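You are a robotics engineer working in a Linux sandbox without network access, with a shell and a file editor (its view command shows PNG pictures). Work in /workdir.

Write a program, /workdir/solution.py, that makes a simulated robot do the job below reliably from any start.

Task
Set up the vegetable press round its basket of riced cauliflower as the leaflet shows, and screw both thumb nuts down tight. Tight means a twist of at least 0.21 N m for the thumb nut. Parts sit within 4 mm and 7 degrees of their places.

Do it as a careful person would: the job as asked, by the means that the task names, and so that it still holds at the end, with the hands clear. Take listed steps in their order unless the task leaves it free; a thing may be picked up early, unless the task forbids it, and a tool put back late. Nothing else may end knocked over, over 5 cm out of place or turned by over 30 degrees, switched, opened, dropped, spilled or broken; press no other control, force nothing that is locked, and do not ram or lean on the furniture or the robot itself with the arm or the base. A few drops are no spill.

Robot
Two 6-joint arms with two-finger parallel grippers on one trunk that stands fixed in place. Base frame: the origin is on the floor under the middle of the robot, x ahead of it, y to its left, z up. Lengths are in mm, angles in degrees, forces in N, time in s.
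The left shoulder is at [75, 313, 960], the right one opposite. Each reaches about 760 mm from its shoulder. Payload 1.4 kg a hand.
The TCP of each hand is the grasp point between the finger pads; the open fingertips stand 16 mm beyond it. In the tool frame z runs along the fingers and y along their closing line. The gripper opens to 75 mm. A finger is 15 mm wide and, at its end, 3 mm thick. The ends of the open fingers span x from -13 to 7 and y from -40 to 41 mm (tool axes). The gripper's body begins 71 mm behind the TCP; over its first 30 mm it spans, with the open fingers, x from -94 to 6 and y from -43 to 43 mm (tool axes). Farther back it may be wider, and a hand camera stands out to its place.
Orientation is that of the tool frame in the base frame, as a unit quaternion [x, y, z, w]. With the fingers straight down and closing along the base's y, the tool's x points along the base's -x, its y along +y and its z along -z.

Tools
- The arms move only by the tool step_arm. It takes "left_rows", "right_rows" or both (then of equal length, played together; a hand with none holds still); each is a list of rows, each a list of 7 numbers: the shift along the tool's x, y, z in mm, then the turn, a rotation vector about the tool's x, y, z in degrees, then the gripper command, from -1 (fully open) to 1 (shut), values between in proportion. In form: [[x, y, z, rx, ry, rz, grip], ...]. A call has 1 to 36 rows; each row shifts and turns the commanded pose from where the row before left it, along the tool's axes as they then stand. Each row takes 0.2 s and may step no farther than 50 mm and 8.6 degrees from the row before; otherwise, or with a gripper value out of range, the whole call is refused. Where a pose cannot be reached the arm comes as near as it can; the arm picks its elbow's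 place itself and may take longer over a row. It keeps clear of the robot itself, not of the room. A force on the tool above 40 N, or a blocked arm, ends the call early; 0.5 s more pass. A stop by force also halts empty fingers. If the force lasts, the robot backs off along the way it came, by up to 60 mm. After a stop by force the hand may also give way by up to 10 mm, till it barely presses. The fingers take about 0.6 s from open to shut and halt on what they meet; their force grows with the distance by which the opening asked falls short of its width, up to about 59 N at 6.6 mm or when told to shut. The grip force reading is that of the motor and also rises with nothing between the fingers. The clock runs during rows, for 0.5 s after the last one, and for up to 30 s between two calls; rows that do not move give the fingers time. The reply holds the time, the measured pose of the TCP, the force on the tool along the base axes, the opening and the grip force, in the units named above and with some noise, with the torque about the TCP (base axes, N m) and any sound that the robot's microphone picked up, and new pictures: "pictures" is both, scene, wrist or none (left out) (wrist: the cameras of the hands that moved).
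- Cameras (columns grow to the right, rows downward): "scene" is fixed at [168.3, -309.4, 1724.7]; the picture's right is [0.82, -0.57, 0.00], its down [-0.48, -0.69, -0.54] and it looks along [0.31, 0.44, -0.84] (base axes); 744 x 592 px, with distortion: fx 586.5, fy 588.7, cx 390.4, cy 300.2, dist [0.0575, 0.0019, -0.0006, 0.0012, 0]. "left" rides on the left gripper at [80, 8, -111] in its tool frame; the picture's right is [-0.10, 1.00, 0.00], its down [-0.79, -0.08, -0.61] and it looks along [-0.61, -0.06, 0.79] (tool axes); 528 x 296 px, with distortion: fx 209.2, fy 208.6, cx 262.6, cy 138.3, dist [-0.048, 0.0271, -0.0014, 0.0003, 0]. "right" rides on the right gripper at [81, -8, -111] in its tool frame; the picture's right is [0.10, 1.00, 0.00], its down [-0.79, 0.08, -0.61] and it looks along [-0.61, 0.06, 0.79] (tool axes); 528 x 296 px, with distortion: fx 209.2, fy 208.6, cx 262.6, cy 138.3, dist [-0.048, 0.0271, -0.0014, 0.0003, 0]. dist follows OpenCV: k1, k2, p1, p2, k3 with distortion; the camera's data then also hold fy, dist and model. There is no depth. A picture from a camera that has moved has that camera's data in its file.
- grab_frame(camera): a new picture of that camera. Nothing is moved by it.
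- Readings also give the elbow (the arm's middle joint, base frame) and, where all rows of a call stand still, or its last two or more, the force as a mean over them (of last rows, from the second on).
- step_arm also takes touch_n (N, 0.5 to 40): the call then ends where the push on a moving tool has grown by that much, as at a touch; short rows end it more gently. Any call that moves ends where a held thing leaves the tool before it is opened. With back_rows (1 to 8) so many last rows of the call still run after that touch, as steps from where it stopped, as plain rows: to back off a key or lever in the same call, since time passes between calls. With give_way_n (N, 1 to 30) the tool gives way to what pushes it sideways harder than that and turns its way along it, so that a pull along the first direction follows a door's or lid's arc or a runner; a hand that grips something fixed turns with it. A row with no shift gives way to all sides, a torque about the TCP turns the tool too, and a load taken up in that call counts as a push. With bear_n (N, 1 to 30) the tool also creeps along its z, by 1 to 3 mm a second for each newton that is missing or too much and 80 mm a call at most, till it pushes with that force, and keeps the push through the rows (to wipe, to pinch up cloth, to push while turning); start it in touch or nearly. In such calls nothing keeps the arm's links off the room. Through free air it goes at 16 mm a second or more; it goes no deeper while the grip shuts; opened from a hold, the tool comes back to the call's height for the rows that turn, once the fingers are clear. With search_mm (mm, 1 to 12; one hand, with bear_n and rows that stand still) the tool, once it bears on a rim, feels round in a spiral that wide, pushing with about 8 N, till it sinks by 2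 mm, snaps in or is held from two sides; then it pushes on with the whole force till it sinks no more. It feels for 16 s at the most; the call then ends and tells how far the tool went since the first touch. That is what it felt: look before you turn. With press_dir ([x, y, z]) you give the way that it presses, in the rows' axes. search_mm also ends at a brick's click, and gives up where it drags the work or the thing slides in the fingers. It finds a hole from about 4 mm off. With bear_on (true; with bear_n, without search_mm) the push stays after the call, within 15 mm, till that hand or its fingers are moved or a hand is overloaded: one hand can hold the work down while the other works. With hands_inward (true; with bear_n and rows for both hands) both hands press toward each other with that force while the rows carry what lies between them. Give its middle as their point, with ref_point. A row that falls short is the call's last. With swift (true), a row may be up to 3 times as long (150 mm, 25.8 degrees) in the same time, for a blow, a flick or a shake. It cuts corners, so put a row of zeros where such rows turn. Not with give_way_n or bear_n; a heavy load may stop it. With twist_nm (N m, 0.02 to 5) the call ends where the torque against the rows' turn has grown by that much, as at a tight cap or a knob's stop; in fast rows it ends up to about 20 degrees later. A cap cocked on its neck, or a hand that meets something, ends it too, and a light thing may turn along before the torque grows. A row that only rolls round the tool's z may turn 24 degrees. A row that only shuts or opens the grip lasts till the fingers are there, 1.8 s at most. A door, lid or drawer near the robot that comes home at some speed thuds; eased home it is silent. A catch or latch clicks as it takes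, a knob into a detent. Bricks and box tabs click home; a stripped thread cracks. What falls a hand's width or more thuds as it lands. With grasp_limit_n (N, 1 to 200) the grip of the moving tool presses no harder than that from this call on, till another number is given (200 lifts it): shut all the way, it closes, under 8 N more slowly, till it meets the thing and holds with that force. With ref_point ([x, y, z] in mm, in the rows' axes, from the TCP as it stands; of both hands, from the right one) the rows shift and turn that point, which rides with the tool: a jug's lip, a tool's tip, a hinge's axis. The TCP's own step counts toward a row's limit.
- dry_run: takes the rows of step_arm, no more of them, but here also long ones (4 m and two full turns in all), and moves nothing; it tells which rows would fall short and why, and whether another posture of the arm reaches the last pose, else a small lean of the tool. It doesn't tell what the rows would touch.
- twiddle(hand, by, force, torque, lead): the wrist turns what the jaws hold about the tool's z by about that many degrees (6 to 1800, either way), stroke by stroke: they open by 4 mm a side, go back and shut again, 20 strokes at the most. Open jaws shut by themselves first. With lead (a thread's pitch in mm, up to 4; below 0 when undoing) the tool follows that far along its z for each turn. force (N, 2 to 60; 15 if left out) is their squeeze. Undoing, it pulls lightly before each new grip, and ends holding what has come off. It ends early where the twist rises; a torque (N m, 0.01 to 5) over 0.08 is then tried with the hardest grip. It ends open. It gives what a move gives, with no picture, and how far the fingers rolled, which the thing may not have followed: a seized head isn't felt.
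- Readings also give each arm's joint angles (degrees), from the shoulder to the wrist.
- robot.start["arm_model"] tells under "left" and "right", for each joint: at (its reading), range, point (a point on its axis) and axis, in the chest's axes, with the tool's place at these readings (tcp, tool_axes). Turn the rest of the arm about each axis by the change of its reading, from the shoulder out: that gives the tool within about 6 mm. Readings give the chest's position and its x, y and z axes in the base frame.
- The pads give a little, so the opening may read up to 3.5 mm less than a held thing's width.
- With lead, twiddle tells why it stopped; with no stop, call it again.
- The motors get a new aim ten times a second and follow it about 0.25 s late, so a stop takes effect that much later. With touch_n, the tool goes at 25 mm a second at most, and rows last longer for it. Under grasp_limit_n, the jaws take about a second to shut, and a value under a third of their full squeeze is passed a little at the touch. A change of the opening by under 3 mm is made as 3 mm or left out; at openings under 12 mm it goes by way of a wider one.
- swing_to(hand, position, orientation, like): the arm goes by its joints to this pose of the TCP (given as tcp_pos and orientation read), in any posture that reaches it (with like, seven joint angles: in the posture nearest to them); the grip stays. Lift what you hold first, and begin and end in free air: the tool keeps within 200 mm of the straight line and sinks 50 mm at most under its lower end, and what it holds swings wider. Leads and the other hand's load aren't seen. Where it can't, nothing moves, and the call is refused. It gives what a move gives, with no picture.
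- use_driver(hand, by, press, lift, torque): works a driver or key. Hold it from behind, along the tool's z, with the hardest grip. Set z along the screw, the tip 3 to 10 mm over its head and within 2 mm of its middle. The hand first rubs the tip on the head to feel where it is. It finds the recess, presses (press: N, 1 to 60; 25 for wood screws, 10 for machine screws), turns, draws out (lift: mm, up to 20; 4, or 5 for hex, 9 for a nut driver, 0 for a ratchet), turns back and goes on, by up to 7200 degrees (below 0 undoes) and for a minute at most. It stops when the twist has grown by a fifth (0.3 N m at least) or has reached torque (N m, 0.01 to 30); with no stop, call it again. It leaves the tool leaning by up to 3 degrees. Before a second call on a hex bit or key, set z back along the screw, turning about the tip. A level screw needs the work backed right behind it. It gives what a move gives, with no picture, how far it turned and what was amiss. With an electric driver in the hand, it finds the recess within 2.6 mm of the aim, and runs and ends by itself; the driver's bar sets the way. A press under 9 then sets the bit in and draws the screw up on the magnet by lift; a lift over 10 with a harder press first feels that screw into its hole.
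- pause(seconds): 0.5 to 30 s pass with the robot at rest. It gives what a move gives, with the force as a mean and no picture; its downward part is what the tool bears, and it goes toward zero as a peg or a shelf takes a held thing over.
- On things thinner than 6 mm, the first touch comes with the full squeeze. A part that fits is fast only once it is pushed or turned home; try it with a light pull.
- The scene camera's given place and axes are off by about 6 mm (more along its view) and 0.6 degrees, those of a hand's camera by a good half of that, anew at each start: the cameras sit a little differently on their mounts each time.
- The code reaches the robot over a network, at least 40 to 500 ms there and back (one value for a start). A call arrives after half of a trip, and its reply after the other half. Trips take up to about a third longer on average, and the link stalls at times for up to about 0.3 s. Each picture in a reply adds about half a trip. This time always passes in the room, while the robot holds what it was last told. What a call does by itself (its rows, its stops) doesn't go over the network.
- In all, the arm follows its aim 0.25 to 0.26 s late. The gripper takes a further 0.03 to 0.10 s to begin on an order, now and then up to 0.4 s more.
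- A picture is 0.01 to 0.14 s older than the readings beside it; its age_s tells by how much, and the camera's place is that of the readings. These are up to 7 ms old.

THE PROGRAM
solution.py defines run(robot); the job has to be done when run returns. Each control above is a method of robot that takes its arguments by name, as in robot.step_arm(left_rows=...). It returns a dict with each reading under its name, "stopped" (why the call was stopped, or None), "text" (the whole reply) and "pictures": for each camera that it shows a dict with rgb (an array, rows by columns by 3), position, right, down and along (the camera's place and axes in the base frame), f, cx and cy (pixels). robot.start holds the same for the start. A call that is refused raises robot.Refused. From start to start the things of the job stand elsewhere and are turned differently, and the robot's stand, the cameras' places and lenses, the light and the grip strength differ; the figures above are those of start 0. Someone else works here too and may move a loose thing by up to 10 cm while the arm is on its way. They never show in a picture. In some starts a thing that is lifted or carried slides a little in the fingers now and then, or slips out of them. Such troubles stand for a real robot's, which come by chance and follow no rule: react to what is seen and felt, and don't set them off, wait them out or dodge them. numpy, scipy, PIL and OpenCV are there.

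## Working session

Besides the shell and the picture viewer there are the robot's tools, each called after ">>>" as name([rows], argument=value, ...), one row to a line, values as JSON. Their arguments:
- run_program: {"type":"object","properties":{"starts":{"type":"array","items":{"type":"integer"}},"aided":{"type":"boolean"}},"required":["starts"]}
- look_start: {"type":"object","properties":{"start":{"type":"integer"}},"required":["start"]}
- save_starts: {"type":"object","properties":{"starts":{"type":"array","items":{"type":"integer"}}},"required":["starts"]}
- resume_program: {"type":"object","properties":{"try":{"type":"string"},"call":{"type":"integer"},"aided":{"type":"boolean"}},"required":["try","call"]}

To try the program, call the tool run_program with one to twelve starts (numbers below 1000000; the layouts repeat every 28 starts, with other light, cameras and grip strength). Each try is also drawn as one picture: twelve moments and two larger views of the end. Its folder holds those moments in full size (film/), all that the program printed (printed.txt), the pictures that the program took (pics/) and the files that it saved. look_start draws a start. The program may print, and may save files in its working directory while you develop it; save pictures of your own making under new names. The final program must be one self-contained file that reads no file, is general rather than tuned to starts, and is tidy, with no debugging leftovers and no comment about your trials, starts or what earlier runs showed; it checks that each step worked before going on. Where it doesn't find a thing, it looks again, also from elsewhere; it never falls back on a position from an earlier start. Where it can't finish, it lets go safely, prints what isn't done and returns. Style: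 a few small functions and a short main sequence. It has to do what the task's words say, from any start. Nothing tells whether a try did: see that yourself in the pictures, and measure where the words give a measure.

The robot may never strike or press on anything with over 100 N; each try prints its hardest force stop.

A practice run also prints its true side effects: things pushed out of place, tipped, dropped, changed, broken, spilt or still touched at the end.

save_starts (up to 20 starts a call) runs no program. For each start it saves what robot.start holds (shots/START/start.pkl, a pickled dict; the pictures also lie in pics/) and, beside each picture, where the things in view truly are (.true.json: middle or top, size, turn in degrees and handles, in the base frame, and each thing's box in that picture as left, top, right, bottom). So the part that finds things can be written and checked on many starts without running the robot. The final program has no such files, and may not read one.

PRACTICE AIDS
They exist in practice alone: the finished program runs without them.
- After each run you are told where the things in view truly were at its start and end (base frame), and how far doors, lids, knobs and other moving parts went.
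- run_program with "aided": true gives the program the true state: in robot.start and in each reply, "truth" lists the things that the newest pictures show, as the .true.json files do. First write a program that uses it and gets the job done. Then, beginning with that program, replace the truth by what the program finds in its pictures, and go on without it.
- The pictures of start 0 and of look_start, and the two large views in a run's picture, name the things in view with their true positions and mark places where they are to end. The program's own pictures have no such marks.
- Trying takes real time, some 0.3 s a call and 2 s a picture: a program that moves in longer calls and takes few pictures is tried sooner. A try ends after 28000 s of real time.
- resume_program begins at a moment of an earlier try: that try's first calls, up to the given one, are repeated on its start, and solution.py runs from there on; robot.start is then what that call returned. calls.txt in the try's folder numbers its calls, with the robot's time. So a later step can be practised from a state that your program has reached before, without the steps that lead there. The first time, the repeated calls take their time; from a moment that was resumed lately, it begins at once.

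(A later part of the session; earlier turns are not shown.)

View /workdir/v/a.png

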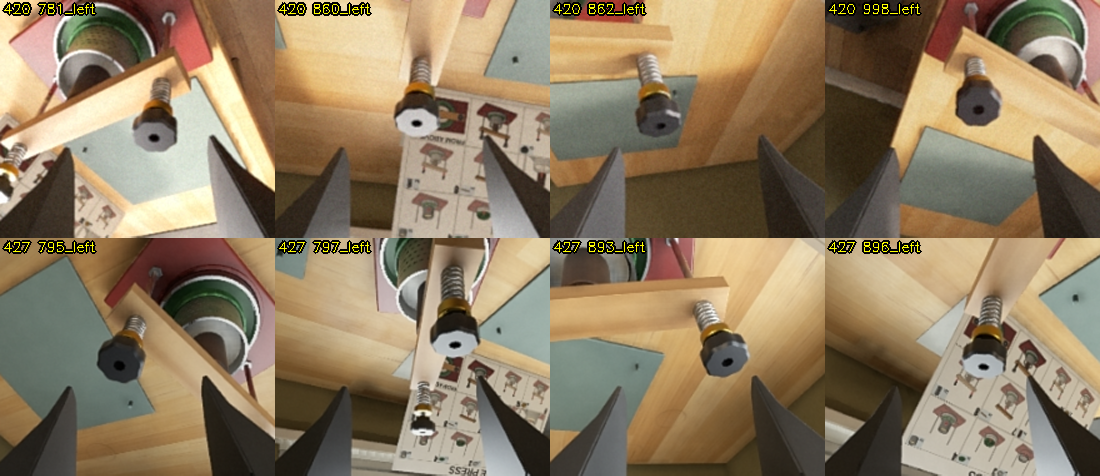

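>>> run_program(starts=[439,442,443,440,433,437,450,458])

```text
start 439: the program ran to its end; ended at 1761 s after 1138 calls; force stops 0; side effects: none; picture: runs/042_start439/film.png
truly, at the start (base frame, mm): press base middle [441.0, 68.0, 857.0], turned 4.0 degrees; drip pan middle [498.0, 437.0, 760.0], turned -87.0 degrees; drain grid middle [306.0, 436.0, 760.0], turned -26.0 degrees; press basket middle [601.0, -185.0, 785.0], turned 12.0 degrees; press plate middle [401.0, -215.0, 765.0], turned -84.0 degrees; pusher block middle [316.0, 278.0, 778.0], turned -87.0 degrees; cross bar middle [407.0, -348.0, 757.0], turned 168.0 degrees; spring middle [566.0, 223.0, 748.0], turned -167.0 degrees; spring collar middle [427.0, 237.0, 749.0], turned 177.0 degrees; spring middle [578.0, -71.0, 766.0], turned 27.0 degrees; spring collar middle [459.0, -113.0, 752.0], turned 10.0 degrees; thumb nut middle [379.0, 258.0, 758.0], turned -50.0 degrees; thumb nut middle [395.0, -75.0, 754.0], turned 88.0 degrees; parts board middle [466.0, -213.0, 751.0], turned -84.0 degrees; parts board middle [421.0, 378.0, 751.0], turned -87.0 degrees
truly, at the end (base frame, mm): press base middle [441.0, 68.0, 857.0], turned 4.0 degrees; drip pan middle [440.0, 68.0, 782.0], turned -28.0 degrees; drain grid middle [440.0, 69.0, 785.0], turned -130.0 degrees; press basket middle [440.0, 70.0, 816.0], turned 54.0 degrees; press plate middle [439.0, 70.0, 846.0], turned 51.0 degrees; pusher block middle [438.0, 70.0, 869.0], turned 108.0 degrees; cross bar middle [440.0, 69.0, 908.0], turned -176.0 degrees; spring middle [535.0, 75.0, 934.0], turned -62.0 degrees; spring collar middle [535.0, 75.0, 957.0], turned -155.0 degrees; spring middle [346.0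, 63.0, 935.0], turned 50.0 degrees; spring collar middle [346.0, 62.0, 957.0], turned 52.0 degrees; thumb nut middle [346.0, 62.0, 972.0], turned -13.0 degrees; thumb nut middle [535.0, 75.0, 972.0], turned 144.0 degrees; parts board middle [421.0, 378.0, 751.0], turned -87.0 degrees; parts board middle [466.0, -213.0, 751.0], turned -84.0 degrees
A thumb nut has come tight, with a twist of 0.37 N m.
A thumb nut has come tight, with a twist of 0.93 N m.

start 442: the program ran to its end; ended at 1926 s after 1015 calls; force stops 0; side effects: none; picture: runs/042_start442/film.png
truly, at the start (base frame, mm): press base middle [376.0, 152.0, 857.0], turned -87.0 degrees; drip pan middle [413.0, 510.0, 760.0], turned -85.0 degrees; drain grid middle [249.0, 495.0, 760.0], turned -85.0 degrees; press basket middle [537.0, -92.0, 785.0], turned -147.0 degrees; press plate middle [327.0, -141.0, 765.0], turned -85.0 degrees; pusher block middle [238.0, 343.0, 778.0], turned -85.0 degrees; cross bar middle [445.0, -239.0, 757.0], turned -163.0 degrees; spring middle [453.0, 303.0, 748.0], turned -177.0 degrees; spring collar middle [392.0, 353.0, 752.0], turned -85.0 degrees; spring middle [524.0, 36.0, 758.0], turned 106.0 degrees; spring collar middle [428.0, -36.0, 752.0], turned -85.0 degrees; thumb nut middle [174.0, 322.0, 754.0], turned 5.0 degrees; thumb nut middle [247.0, -32.0, 758.0], turned -24.0 degrees; parts board middle [338.0, 448.0, 751.0], turned -85.0 degrees; parts board middle [392.0, -140.0, 751.0], turned -85.0 degrees; press leaflet middle [650.0, 410.0, 873.0], turned -86.0 degrees
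truly, at the end (base frame, mm): press base middle [376.0, 152.0, 857.0], turned -87.0 degrees; drip pan middle [375.0, 151.0, 782.0], turned 44.0 degrees; drain grid middle [376.0, 151.0, 785.0], turned -125.0 degrees; press basket middle [376.0, 152.0, 816.0], turned -126.0 degrees; press plate middle [376.0, 150.0, 846.0], turned -15.0 degrees; pusher block middle [376.0, 150.0, 869.0], turned -133.0 degrees; cross bar middle [375.0, 151.0, 908.0], turned -87.0 degrees; spring middle [370.0, 247.0, 934.0], turned 65.0 degrees; spring collar middle [370.0, 246.0, 957.0], turned -125.0 degrees; spring middle [380.0, 57.0, 935.0], turned 152.0 degrees; spring collar middle [381.0, 57.0, 957.0], turned -142.0 degrees; thumb nut middle [381.0, 57.0, 972.0], turned -155.0 degrees; thumb nut middle [370.0, 247.0, 972.0], turned 172.0 degrees; parts board middle [338.0, 448.0, 751.0], turned -85.0 degrees; parts board middle [392.0, -140.0, 751.0], turned -85.0 degrees
A thumb nut has come tight, with a twist of 0.51 N m.
A thumb nut has come tight, with a twist of 0.84 N m.

start 443: the program ran to its end; ended at 1755 s after 1043 calls; force stops 0; side effects: none; picture: runs/042_start443/film.png
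truly, at the start (base frame, mm): press base middle [466.0, 148.0, 857.0], turned -176.0 degrees; drip pan middle [585.0, 457.0, 760.0], turned -94.0 degrees; drain grid middle [374.0, 452.0, 760.0], turned -107.0 degrees; press basket middle [551.0, -182.0, 785.0], turned -94.0 degrees; press plate middle [401.0, -173.0, 765.0], turned -94.0 degrees; pusher block middle [356.0, 323.0, 778.0], turned 69.0 degrees; cross bar middle [473.0, -295.0, 757.0], turned 170.0 degrees; spring middle [597.0, 329.0, 766.0], turned -166.0 degrees; spring collar middle [541.0, 305.0, 752.0], turned -94.0 degrees; spring middle [670.0, -241.0, 758.0], turned -31.0 degrees; spring collar middle [517.0, -84.0, 752.0], turned -94.0 degrees; thumb nut middle [453.0, 303.0, 758.0], turned 108.0 degrees; thumb nut middle [348.0, -17.0, 756.0], turned -3.0 degrees; parts board middle [502.0, 407.0, 751.0], turned -94.0 degrees; parts board middle [465.0, -182.0, 751.0], turned -94.0 degrees
truly, at the end (base frame, mm): press base middle [466.0, 148.0, 857.0], turned -176.0 degrees; drip pan middle [466.0, 148.0, 782.0], turned 169.0 degrees; drain grid middle [468.0, 148.0, 785.0], turned -46.0 degrees; press basket middle [468.0, 149.0, 816.0], turned -105.0 degrees; press plate middle [468.0, 148.0, 846.0], turned 14.0 degrees; pusher block middle [467.0, 148.0, 869.0], turned 55.0 degrees; cross bar middle [466.0, 147.0, 908.0], turned -176.0 degrees; spring middle [561.0, 155.0, 935.0], turned -161.0 degrees; spring collar middle [560.0, 154.0, 957.0], turned -121.0 degrees; spring middle [372.0, 140.0, 934.0], turned -24.0 degrees; spring collar middle [372.0, 140.0, 957.0], turned -111.0 degrees; thumb nut middle [371.0, 141.0, 972.0], turned -72.0 degrees; thumb nut middle [561.0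, 155.0, 972.0], turned -79.0 degrees; parts board middle [465.0, -182.0, 751.0], turned -94.0 degrees; parts board middle [502.0, 407.0, 751.0], turned -94.0 degrees
A thumb nut has come tight, with a twist of 0.64 N m.
A thumb nut has come tight, with a twist of 0.74 N m.

start 440: the program ran to its end; ended at 1654 s after 975 calls; force stops 0; side effects: none; picture: runs/042_start440/film.png
truly, at the start (base frame, mm): press base middle [350.0, 100.0, 857.0], turned -153.0 degrees; drip pan middle [441.0, 448.0, 760.0], turned -90.0 degrees; drain grid middle [276.0, 448.0, 760.0], turned -90.0 degrees; press basket middle [625.0, -139.0, 777.0], turned -177.0 degrees; press plate middle [295.0, -192.0, 765.0], turned -90.0 degrees; pusher block middle [241.0, 334.0, 778.0], turned -39.0 degrees; cross bar middle [359.0, -297.0, 757.0], turned 0.0 degrees; spring middle [447.0, 304.0, 766.0], turned -125.0 degrees; spring collar middle [406.0, 293.0, 752.0], turned -90.0 degrees; spring middle [545.0, -60.0, 748.0], turned -168.0 degrees; spring collar middle [316.0, -53.0, 749.0], turned 96.0 degrees; thumb nut middle [244.0, 270.0, 758.0], turned 177.0 degrees; thumb nut middle [242.0, -92.0, 758.0], turned 103.0 degrees; parts board middle [360.0, -197.0, 751.0], turned -90.0 degrees; parts board middle [361.0, 393.0, 751.0], turned -90.0 degrees; press leaflet middle [634.0, 428.0, 873.0], turned -89.0 degrees
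truly, at the end (base frame, mm): press base middle [350.0, 100.0, 857.0], turned -153.0 degrees; drip pan middle [349.0, 101.0, 782.0], turned -21.0 degrees; drain grid middle [349.0, 100.0, 785.0], turned -172.0 degrees; press basket middle [350.0, 99.0, 816.0], turned 153.0 degrees; press plate middle [350.0, 100.0, 846.0], turned -89.0 degrees; pusher block middle [350.0, 101.0, 869.0], turned 180.0 degrees; cross bar middle [351.0, 100.0, 908.0], turned 27.0 degrees; spring middle [436.0, 143.0, 935.0], turned -79.0 degrees; spring collar middle [435.0, 142.0, 957.0], turned -99.0 degrees; spring middle [265.0, 57.0, 934.0], turned 121.0 degrees; spring collar middle [266.0, 57.0, 957.0], turned 79.0 degrees; thumb nut middle [435.0, 143.0, 972.0], turned -144.0 degrees; thumb nut middle [265.0, 57.0, 972.0], turned -170.0 degrees; parts board middle [361.0, 393.0, 751.0], turned -90.0 degrees; parts board middle [360.0, -197.0, 751.0], turned -90.0 degrees
Trying again: the basket is no longer where it was.
Trying again: the basket is no longer where it was.
A thumb nut has come tight, with a twist of 0.42 N m.
A thumb nut has come tight, with a twist of 1.17 N m.

start 433: the program ran to its end; ended at 1809 s after 1086 calls; force stops 0; side effects: none; picture: runs/042_start433/film.png
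truly, at the start (base frame, mm): press base middle [426.0, 58.0, 857.0], turned -167.0 degrees; drip pan middle [505.0, 391.0, 760.0], turned -92.0 degrees; drain grid middle [298.0, 484.0, 760.0], turned 87.0 degrees; press basket middle [543.0, -263.0, 785.0], turned -1.0 degrees; press plate middle [332.0, -242.0, 765.0], turned -92.0 degrees; pusher block middle [294.0, 323.0, 778.0], turned -170.0 degrees; cross bar middle [418.0, -408.0, 754.0], turned 6.0 degrees; spring middle [503.0, 268.0, 766.0], turned 51.0 degrees; spring collar middle [468.0, 218.0, 752.0], turned 105.0 degrees; spring middle [589.0, -173.0, 748.0], turned -88.0 degrees; spring collar middle [257.0, -114.0, 752.0], turned -36.0 degrees; thumb nut middle [388.0, 241.0, 758.0], turned -92.0 degrees; thumb nut middle [405.0, -100.0, 754.0], turned 132.0 degrees; parts board middle [397.0, -249.0, 751.0], turned -92.0 degrees; parts board middle [422.0, 340.0, 751.0], turned -92.0 degrees; press leaflet middle [717.0, 355.0, 873.0], turned -90.0 degrees
truly, at the end (base frame, mm): press base middle [426.0, 58.0, 857.0], turned -167.0 degrees; drip pan middle [425.0, 58.0, 782.0], turned -12.0 degrees; drain grid middle [426.0, 59.0, 785.0], turned 6.0 degrees; press basket middle [426.0, 60.0, 816.0], turned -88.0 degrees; press plate middle [426.0, 60.0, 846.0], turned -95.0 degrees; pusher block middle [425.0, 59.0, 869.0], turned 23.0 degrees; cross bar middle [427.0, 58.0, 908.0], turned 12.0 degrees; spring middle [519.0, 79.0, 935.0], turned 45.0 degrees; spring collar middle [519.0, 79.0, 957.0], turned 105.0 degrees; spring middle [334.0, 37.0, 934.0], turned 156.0 degrees; spring collar middle [334.0, 37.0, 957.0], turned 0.0 degrees; thumb nut middle [333.0, 38.0, 972.0],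 turned 64.0 degrees; thumb nut middle [519.0, 79.0, 972.0], turned 151.0 degrees; parts board middle [397.0, -249.0, 751.0], turned -93.0 degrees; parts board middle [422.0, 340.0, 751.0], turned -92.0 degrees
Trying again: the fingers do not get round the basket.
A thumb nut has come tight, with a twist of 0.63 N m.
A thumb nut has come tight, with a twist of 0.96 N m.

start 437: the program ran to its end; ended at 1862 s after 1325 calls; force stops 0; side effects: none; picture: runs/042_start437/film.png
truly, at the start (base frame, mm): press base middle [500.0, 121.0, 857.0], turned 159.0 degrees; drip pan middle [616.0, 442.0, 760.0], turned -96.0 degrees; drain grid middle [409.0, 486.0, 760.0], turned 157.0 degrees; press basket middle [627.0, -231.0, 785.0], turned 168.0 degrees; press plate middle [418.0, -179.0, 765.0], turned -99.0 degrees; pusher block middle [411.0, 314.0, 778.0], turned -96.0 degrees; cross bar middle [431.0, -344.0, 755.0], turned -41.0 degrees; spring middle [667.0, 309.0, 766.0], turned -113.0 degrees; spring collar middle [578.0, 263.0, 752.0], turned 108.0 degrees; spring middle [577.0, -123.0, 766.0], turned 99.0 degrees; spring collar middle [424.0, -82.0, 752.0], turned 127.0 degrees; thumb nut middle [497.0, 254.0, 754.0], turned -9.0 degrees; thumb nut middle [317.0, -44.0, 750.0], turned -121.0 degrees; parts board middle [481.0, -194.0, 751.0], turned -99.0 degrees; parts board middle [531.0, 396.0, 751.0], turned -96.0 degrees
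truly, at the end (base frame, mm): press base middle [500.0, 120.0, 857.0], turned 159.0 degrees; drip pan middle [500.0, 120.0, 782.0], turned -84.0 degrees; drain grid middle [499.0, 118.0, 785.0], turned 112.0 degrees; press basket middle [500.0, 119.0, 816.0], turned -156.0 degrees; press plate middle [500.0, 120.0, 846.0], turned -15.0 degrees; pusher block middle [500.0, 121.0, 869.0], turned -124.0 degrees; cross bar middle [501.0, 120.0, 908.0], turned -21.0 degrees; spring middle [589.0, 85.0, 935.0], turned -150.0 degrees; spring collar middle [413.0, 154.0, 957.0], turned 153.0 degrees; spring middle [413.0, 154.0, 934.0], turned 56.0 degrees; spring collar middle [589.0, 86.0, 957.0], turned 92.0 degrees; thumb nut middle [589.0, 87.0, 972.0], turned 14.0 degrees; thumb nut middle [412.0, 154.0, 972.0], turned 41.0 degrees; parts board middle [481.0, -194.0, 751.0], turned -99.0 degrees; parts board middle [531.0, 397.0, 751.0], turned -96.0 degrees
A thumb nut has come tight, with a twist of 0.49 N m.
A thumb nut has come tight, with a twist of 0.96 N m.

start 450: the program ran to its end; ended at 1634 s after 1017 calls; force stops 0; side effects: none; picture: runs/042_start450/film.png
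truly, at the start (base frame, mm): press base middle [451.0, 33.0, 857.0], turned -88.0 degrees; drip pan middle [502.0, 382.0, 760.0], turned -88.0 degrees; drain grid middle [298.0, 433.0, 760.0], turned -144.0 degrees; press basket middle [525.0, -257.0, 785.0], turned -88.0 degrees; press plate middle [375.0, -262.0, 765.0], turned -88.0 degrees; pusher block middle [310.0, 261.0, 778.0], turned -148.0 degrees; cross bar middle [492.0, -413.0, 756.0], turned -43.0 degrees; spring middle [575.0, 260.0, 766.0], turned -116.0 degrees; spring collar middle [447.0, 203.0, 752.0], turned 0.0 degrees; spring middle [606.0, -225.0, 758.0], turned -9.0 degrees; spring collar middle [483.0, -164.0, 752.0], turned -88.0 degrees; thumb nut middle [396.0, 224.0, 758.0], turned -88.0 degrees; thumb nut middle [410.0, -142.0, 758.0], turned -47.0 degrees; parts board middle [423.0, 325.0, 751.0], turned -88.0 degrees; parts board middle [441.0, -265.0, 751.0], turned -88.0 degrees; press leaflet middle [699.0, 326.0, 873.0], turned -89.0 degrees
truly, at the end (base frame, mm): press base middle [451.0, 33.0, 857.0], turned -88.0 degrees; drip pan middle [450.0, 34.0, 782.0], turned -175.0 degrees; drain grid middle [450.0, 33.0, 785.0], turned 32.0 degrees; press basket middle [450.0, 32.0, 816.0], turned -8.0 degrees; press plate middle [449.0, 32.0, 846.0], turned -24.0 degrees; pusher block middle [449.0, 32.0, 869.0], turned 146.0 degrees; cross bar middle [450.0, 33.0, 908.0], turned 92.0 degrees; spring middle [447.0, 128.0, 934.0], turned -131.0 degrees; spring collar middle [446.0, 127.0, 957.0], turned 49.0 degrees; spring middle [454.0, -61.0, 935.0], turned 12.0 degrees; spring collar middle [454.0, -62.0, 957.0], turned -70.0 degrees; thumb nut middle [447.0, 128.0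, 972.0], turned 85.0 degrees; thumb nut middle [455.0, -62.0, 972.0], turned -79.0 degrees; parts board middle [423.0, 325.0, 751.0], turned -88.0 degrees; parts board middle [441.0, -265.0, 751.0], turned -88.0 degrees
A thumb nut has come tight, with a twist of 0.63 N m.
A thumb nut has come tight, with a twist of 1.17 N m.

start 458: the program ran to its end; ended at 1766 s after 1056 calls; force stops 0; side effects: none; picture: runs/042_start458/film.png
truly, at the start (base frame, mm): press base middle [328.0, 186.0, 857.0], turned 167.0 degrees; drip pan middle [391.0, 536.0, 760.0], turned -85.0 degrees; drain grid middle [181.0, 504.0, 760.0], turned -116.0 degrees; press basket middle [500.0, -183.0, 785.0], turned 128.0 degrees; press plate middle [304.0, -137.0, 765.0], turned -88.0 degrees; pusher block middle [215.0, 370.0, 778.0], turned -85.0 degrees; cross bar middle [293.0, -235.0, 757.0], turned -3.0 degrees; spring middle [447.0, 357.0, 766.0], turned 77.0 degrees; spring collar middle [388.0, 385.0, 752.0], turned 134.0 degrees; spring middle [620.0, -47.0, 758.0], turned -124.0 degrees; spring collar middle [297.0, -13.0, 752.0], turned 30.0 degrees; thumb nut middle [309.0, 349.0, 758.0], turned 125.0 degrees; thumb nut middle [215.0, -15.0, 758.0], turned -162.0 degrees; parts board middle [369.0, -140.0, 751.0], turned -88.0 degrees; parts board middle [316.0, 474.0, 751.0], turned -85.0 degrees
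truly, at the end (base frame, mm): press base middle [327.0, 186.0, 857.0], turned 167.0 degrees; drip pan middle [327.0, 186.0, 782.0], turned 152.0 degrees; drain grid middle [327.0, 186.0, 785.0], turned -134.0 degrees; press basket middle [328.0, 186.0, 816.0], turned -85.0 degrees; press plate middle [328.0, 186.0, 846.0], turned -112.0 degrees; pusher block middle [328.0, 185.0, 869.0], turned 1.0 degrees; cross bar middle [328.0, 187.0, 908.0], turned 167.0 degrees; spring middle [420.0, 166.0, 934.0], turned 85.0 degrees; spring collar middle [420.0, 165.0, 957.0], turned 176.0 degrees; spring middle [235.0, 209.0, 935.0], turned -79.0 degrees; spring collar middle [235.0, 209.0, 957.0], turned 66.0 degrees; thumb nut middle [235.0, 208.0, 972.0], turned 161.0 degrees; thumb nut middle [420.0, 165.0, 972.0], turned -119.0 degrees; parts board middle [316.0, 474.0, 751.0], turned -85.0 degrees; parts board middle [369.0, -140.0, 751.0], turned -88.0 degrees
A thumb nut has come tight, with a twist of 0.70 N m.
A thumb nut has come tight, with a twist of 0.78 N m.
```

```bash
cd /workdir; cmp solution.py final_041.py && cmp solution.py runs/042_start458/solution.py && echo same; cat > z2.py <<'E'
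import sys,glob,cv2,numpy as np
I=[]
for r,a,b in [('042_start440',150,200),('041_start420',160,200),('041_start420',300,345),('041_start425',185,235),('042_start433',145,180)]:
    F=sorted((int(f.split('/')[-1].split('_')[0]),f) for f in glob.glob(f'runs/{r}/pics/*.png'))
    F=[x for x in F if a<=x[0]<=b][:12];J=[]
    for c,f in F:
        i=cv2.resize(cv2.imread(f)[:200,114:414],None,fx=.7,fy=.7,interpolation=cv2.INTER_AREA);t=r[-3:]+' '+f.split('/')[-1][:-4]
        cv2.putText(i,t,(3,13),0,.4,(0,0,0),3);cv2.putText(i,t,(3,13),0,.4,(0,255,255),1);J.append(i)
    I+=J+[0*J[0]]*(-len(J)%6)
cv2.imwrite('v/a.png',np.vstack([np.hstack(I[k:k+6]) for k in range(0,len(I),6)]))
E
python z2.py; grep -v "step_arm$" runs/04[12]_*/calls.txt | head
```

```text
same
```

View /workdir/v/a.png

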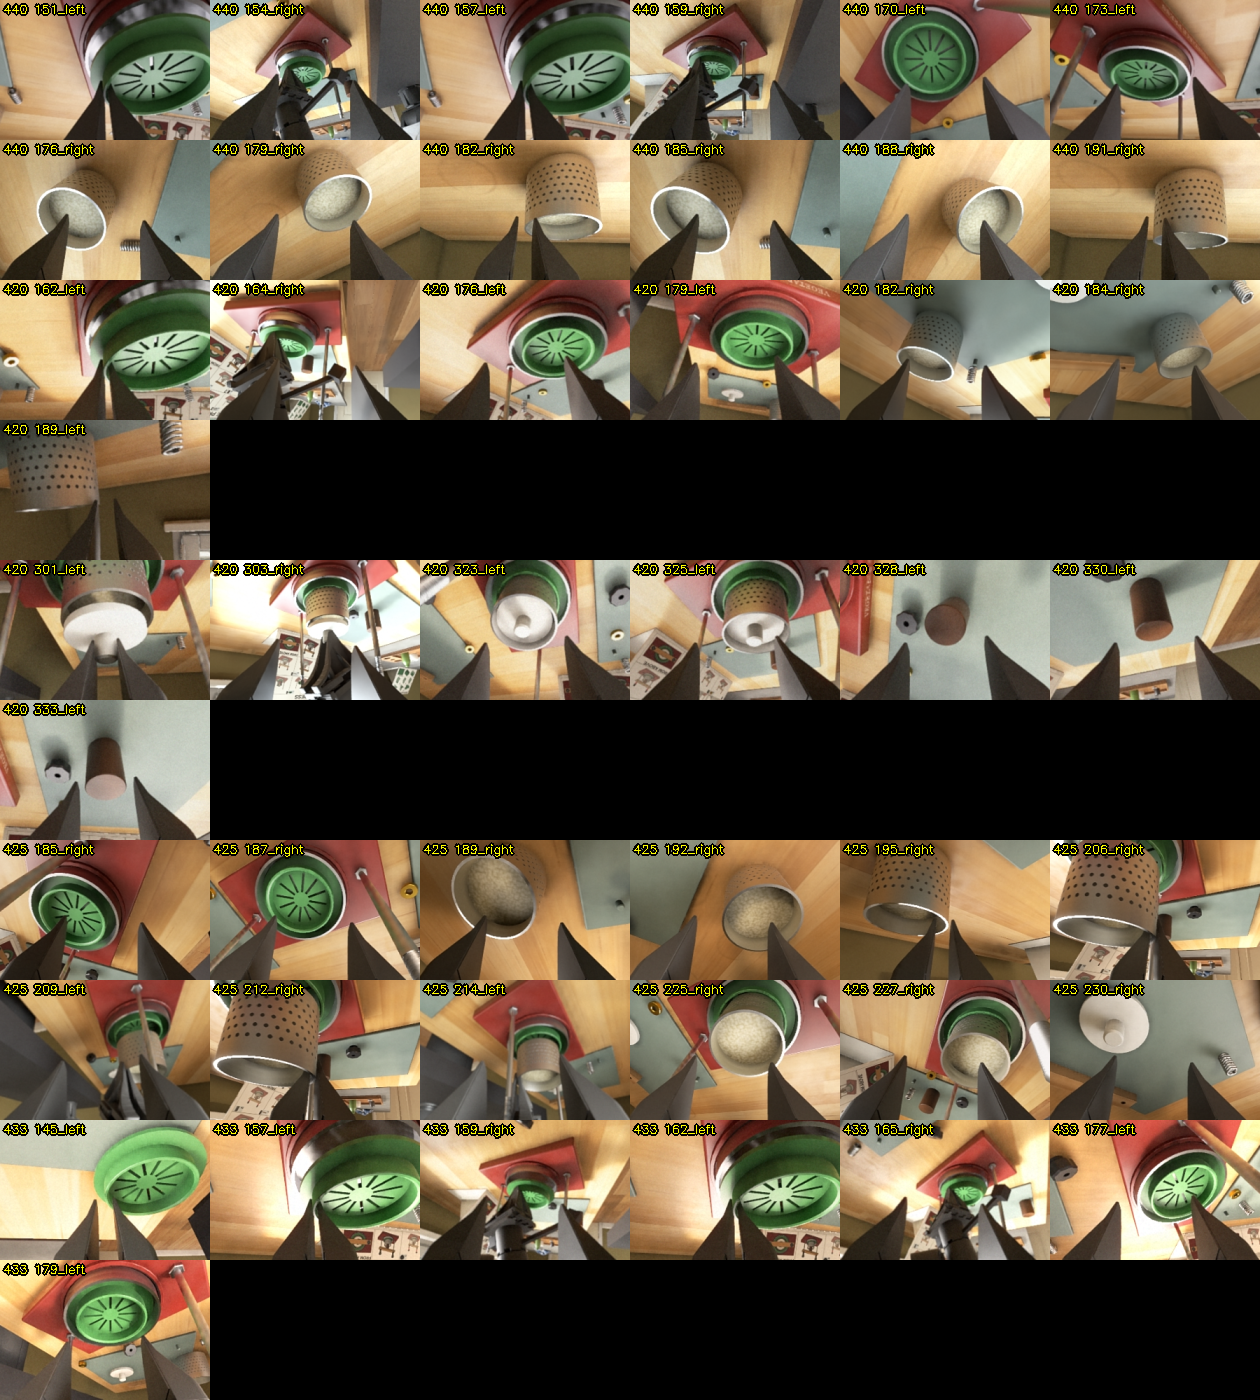

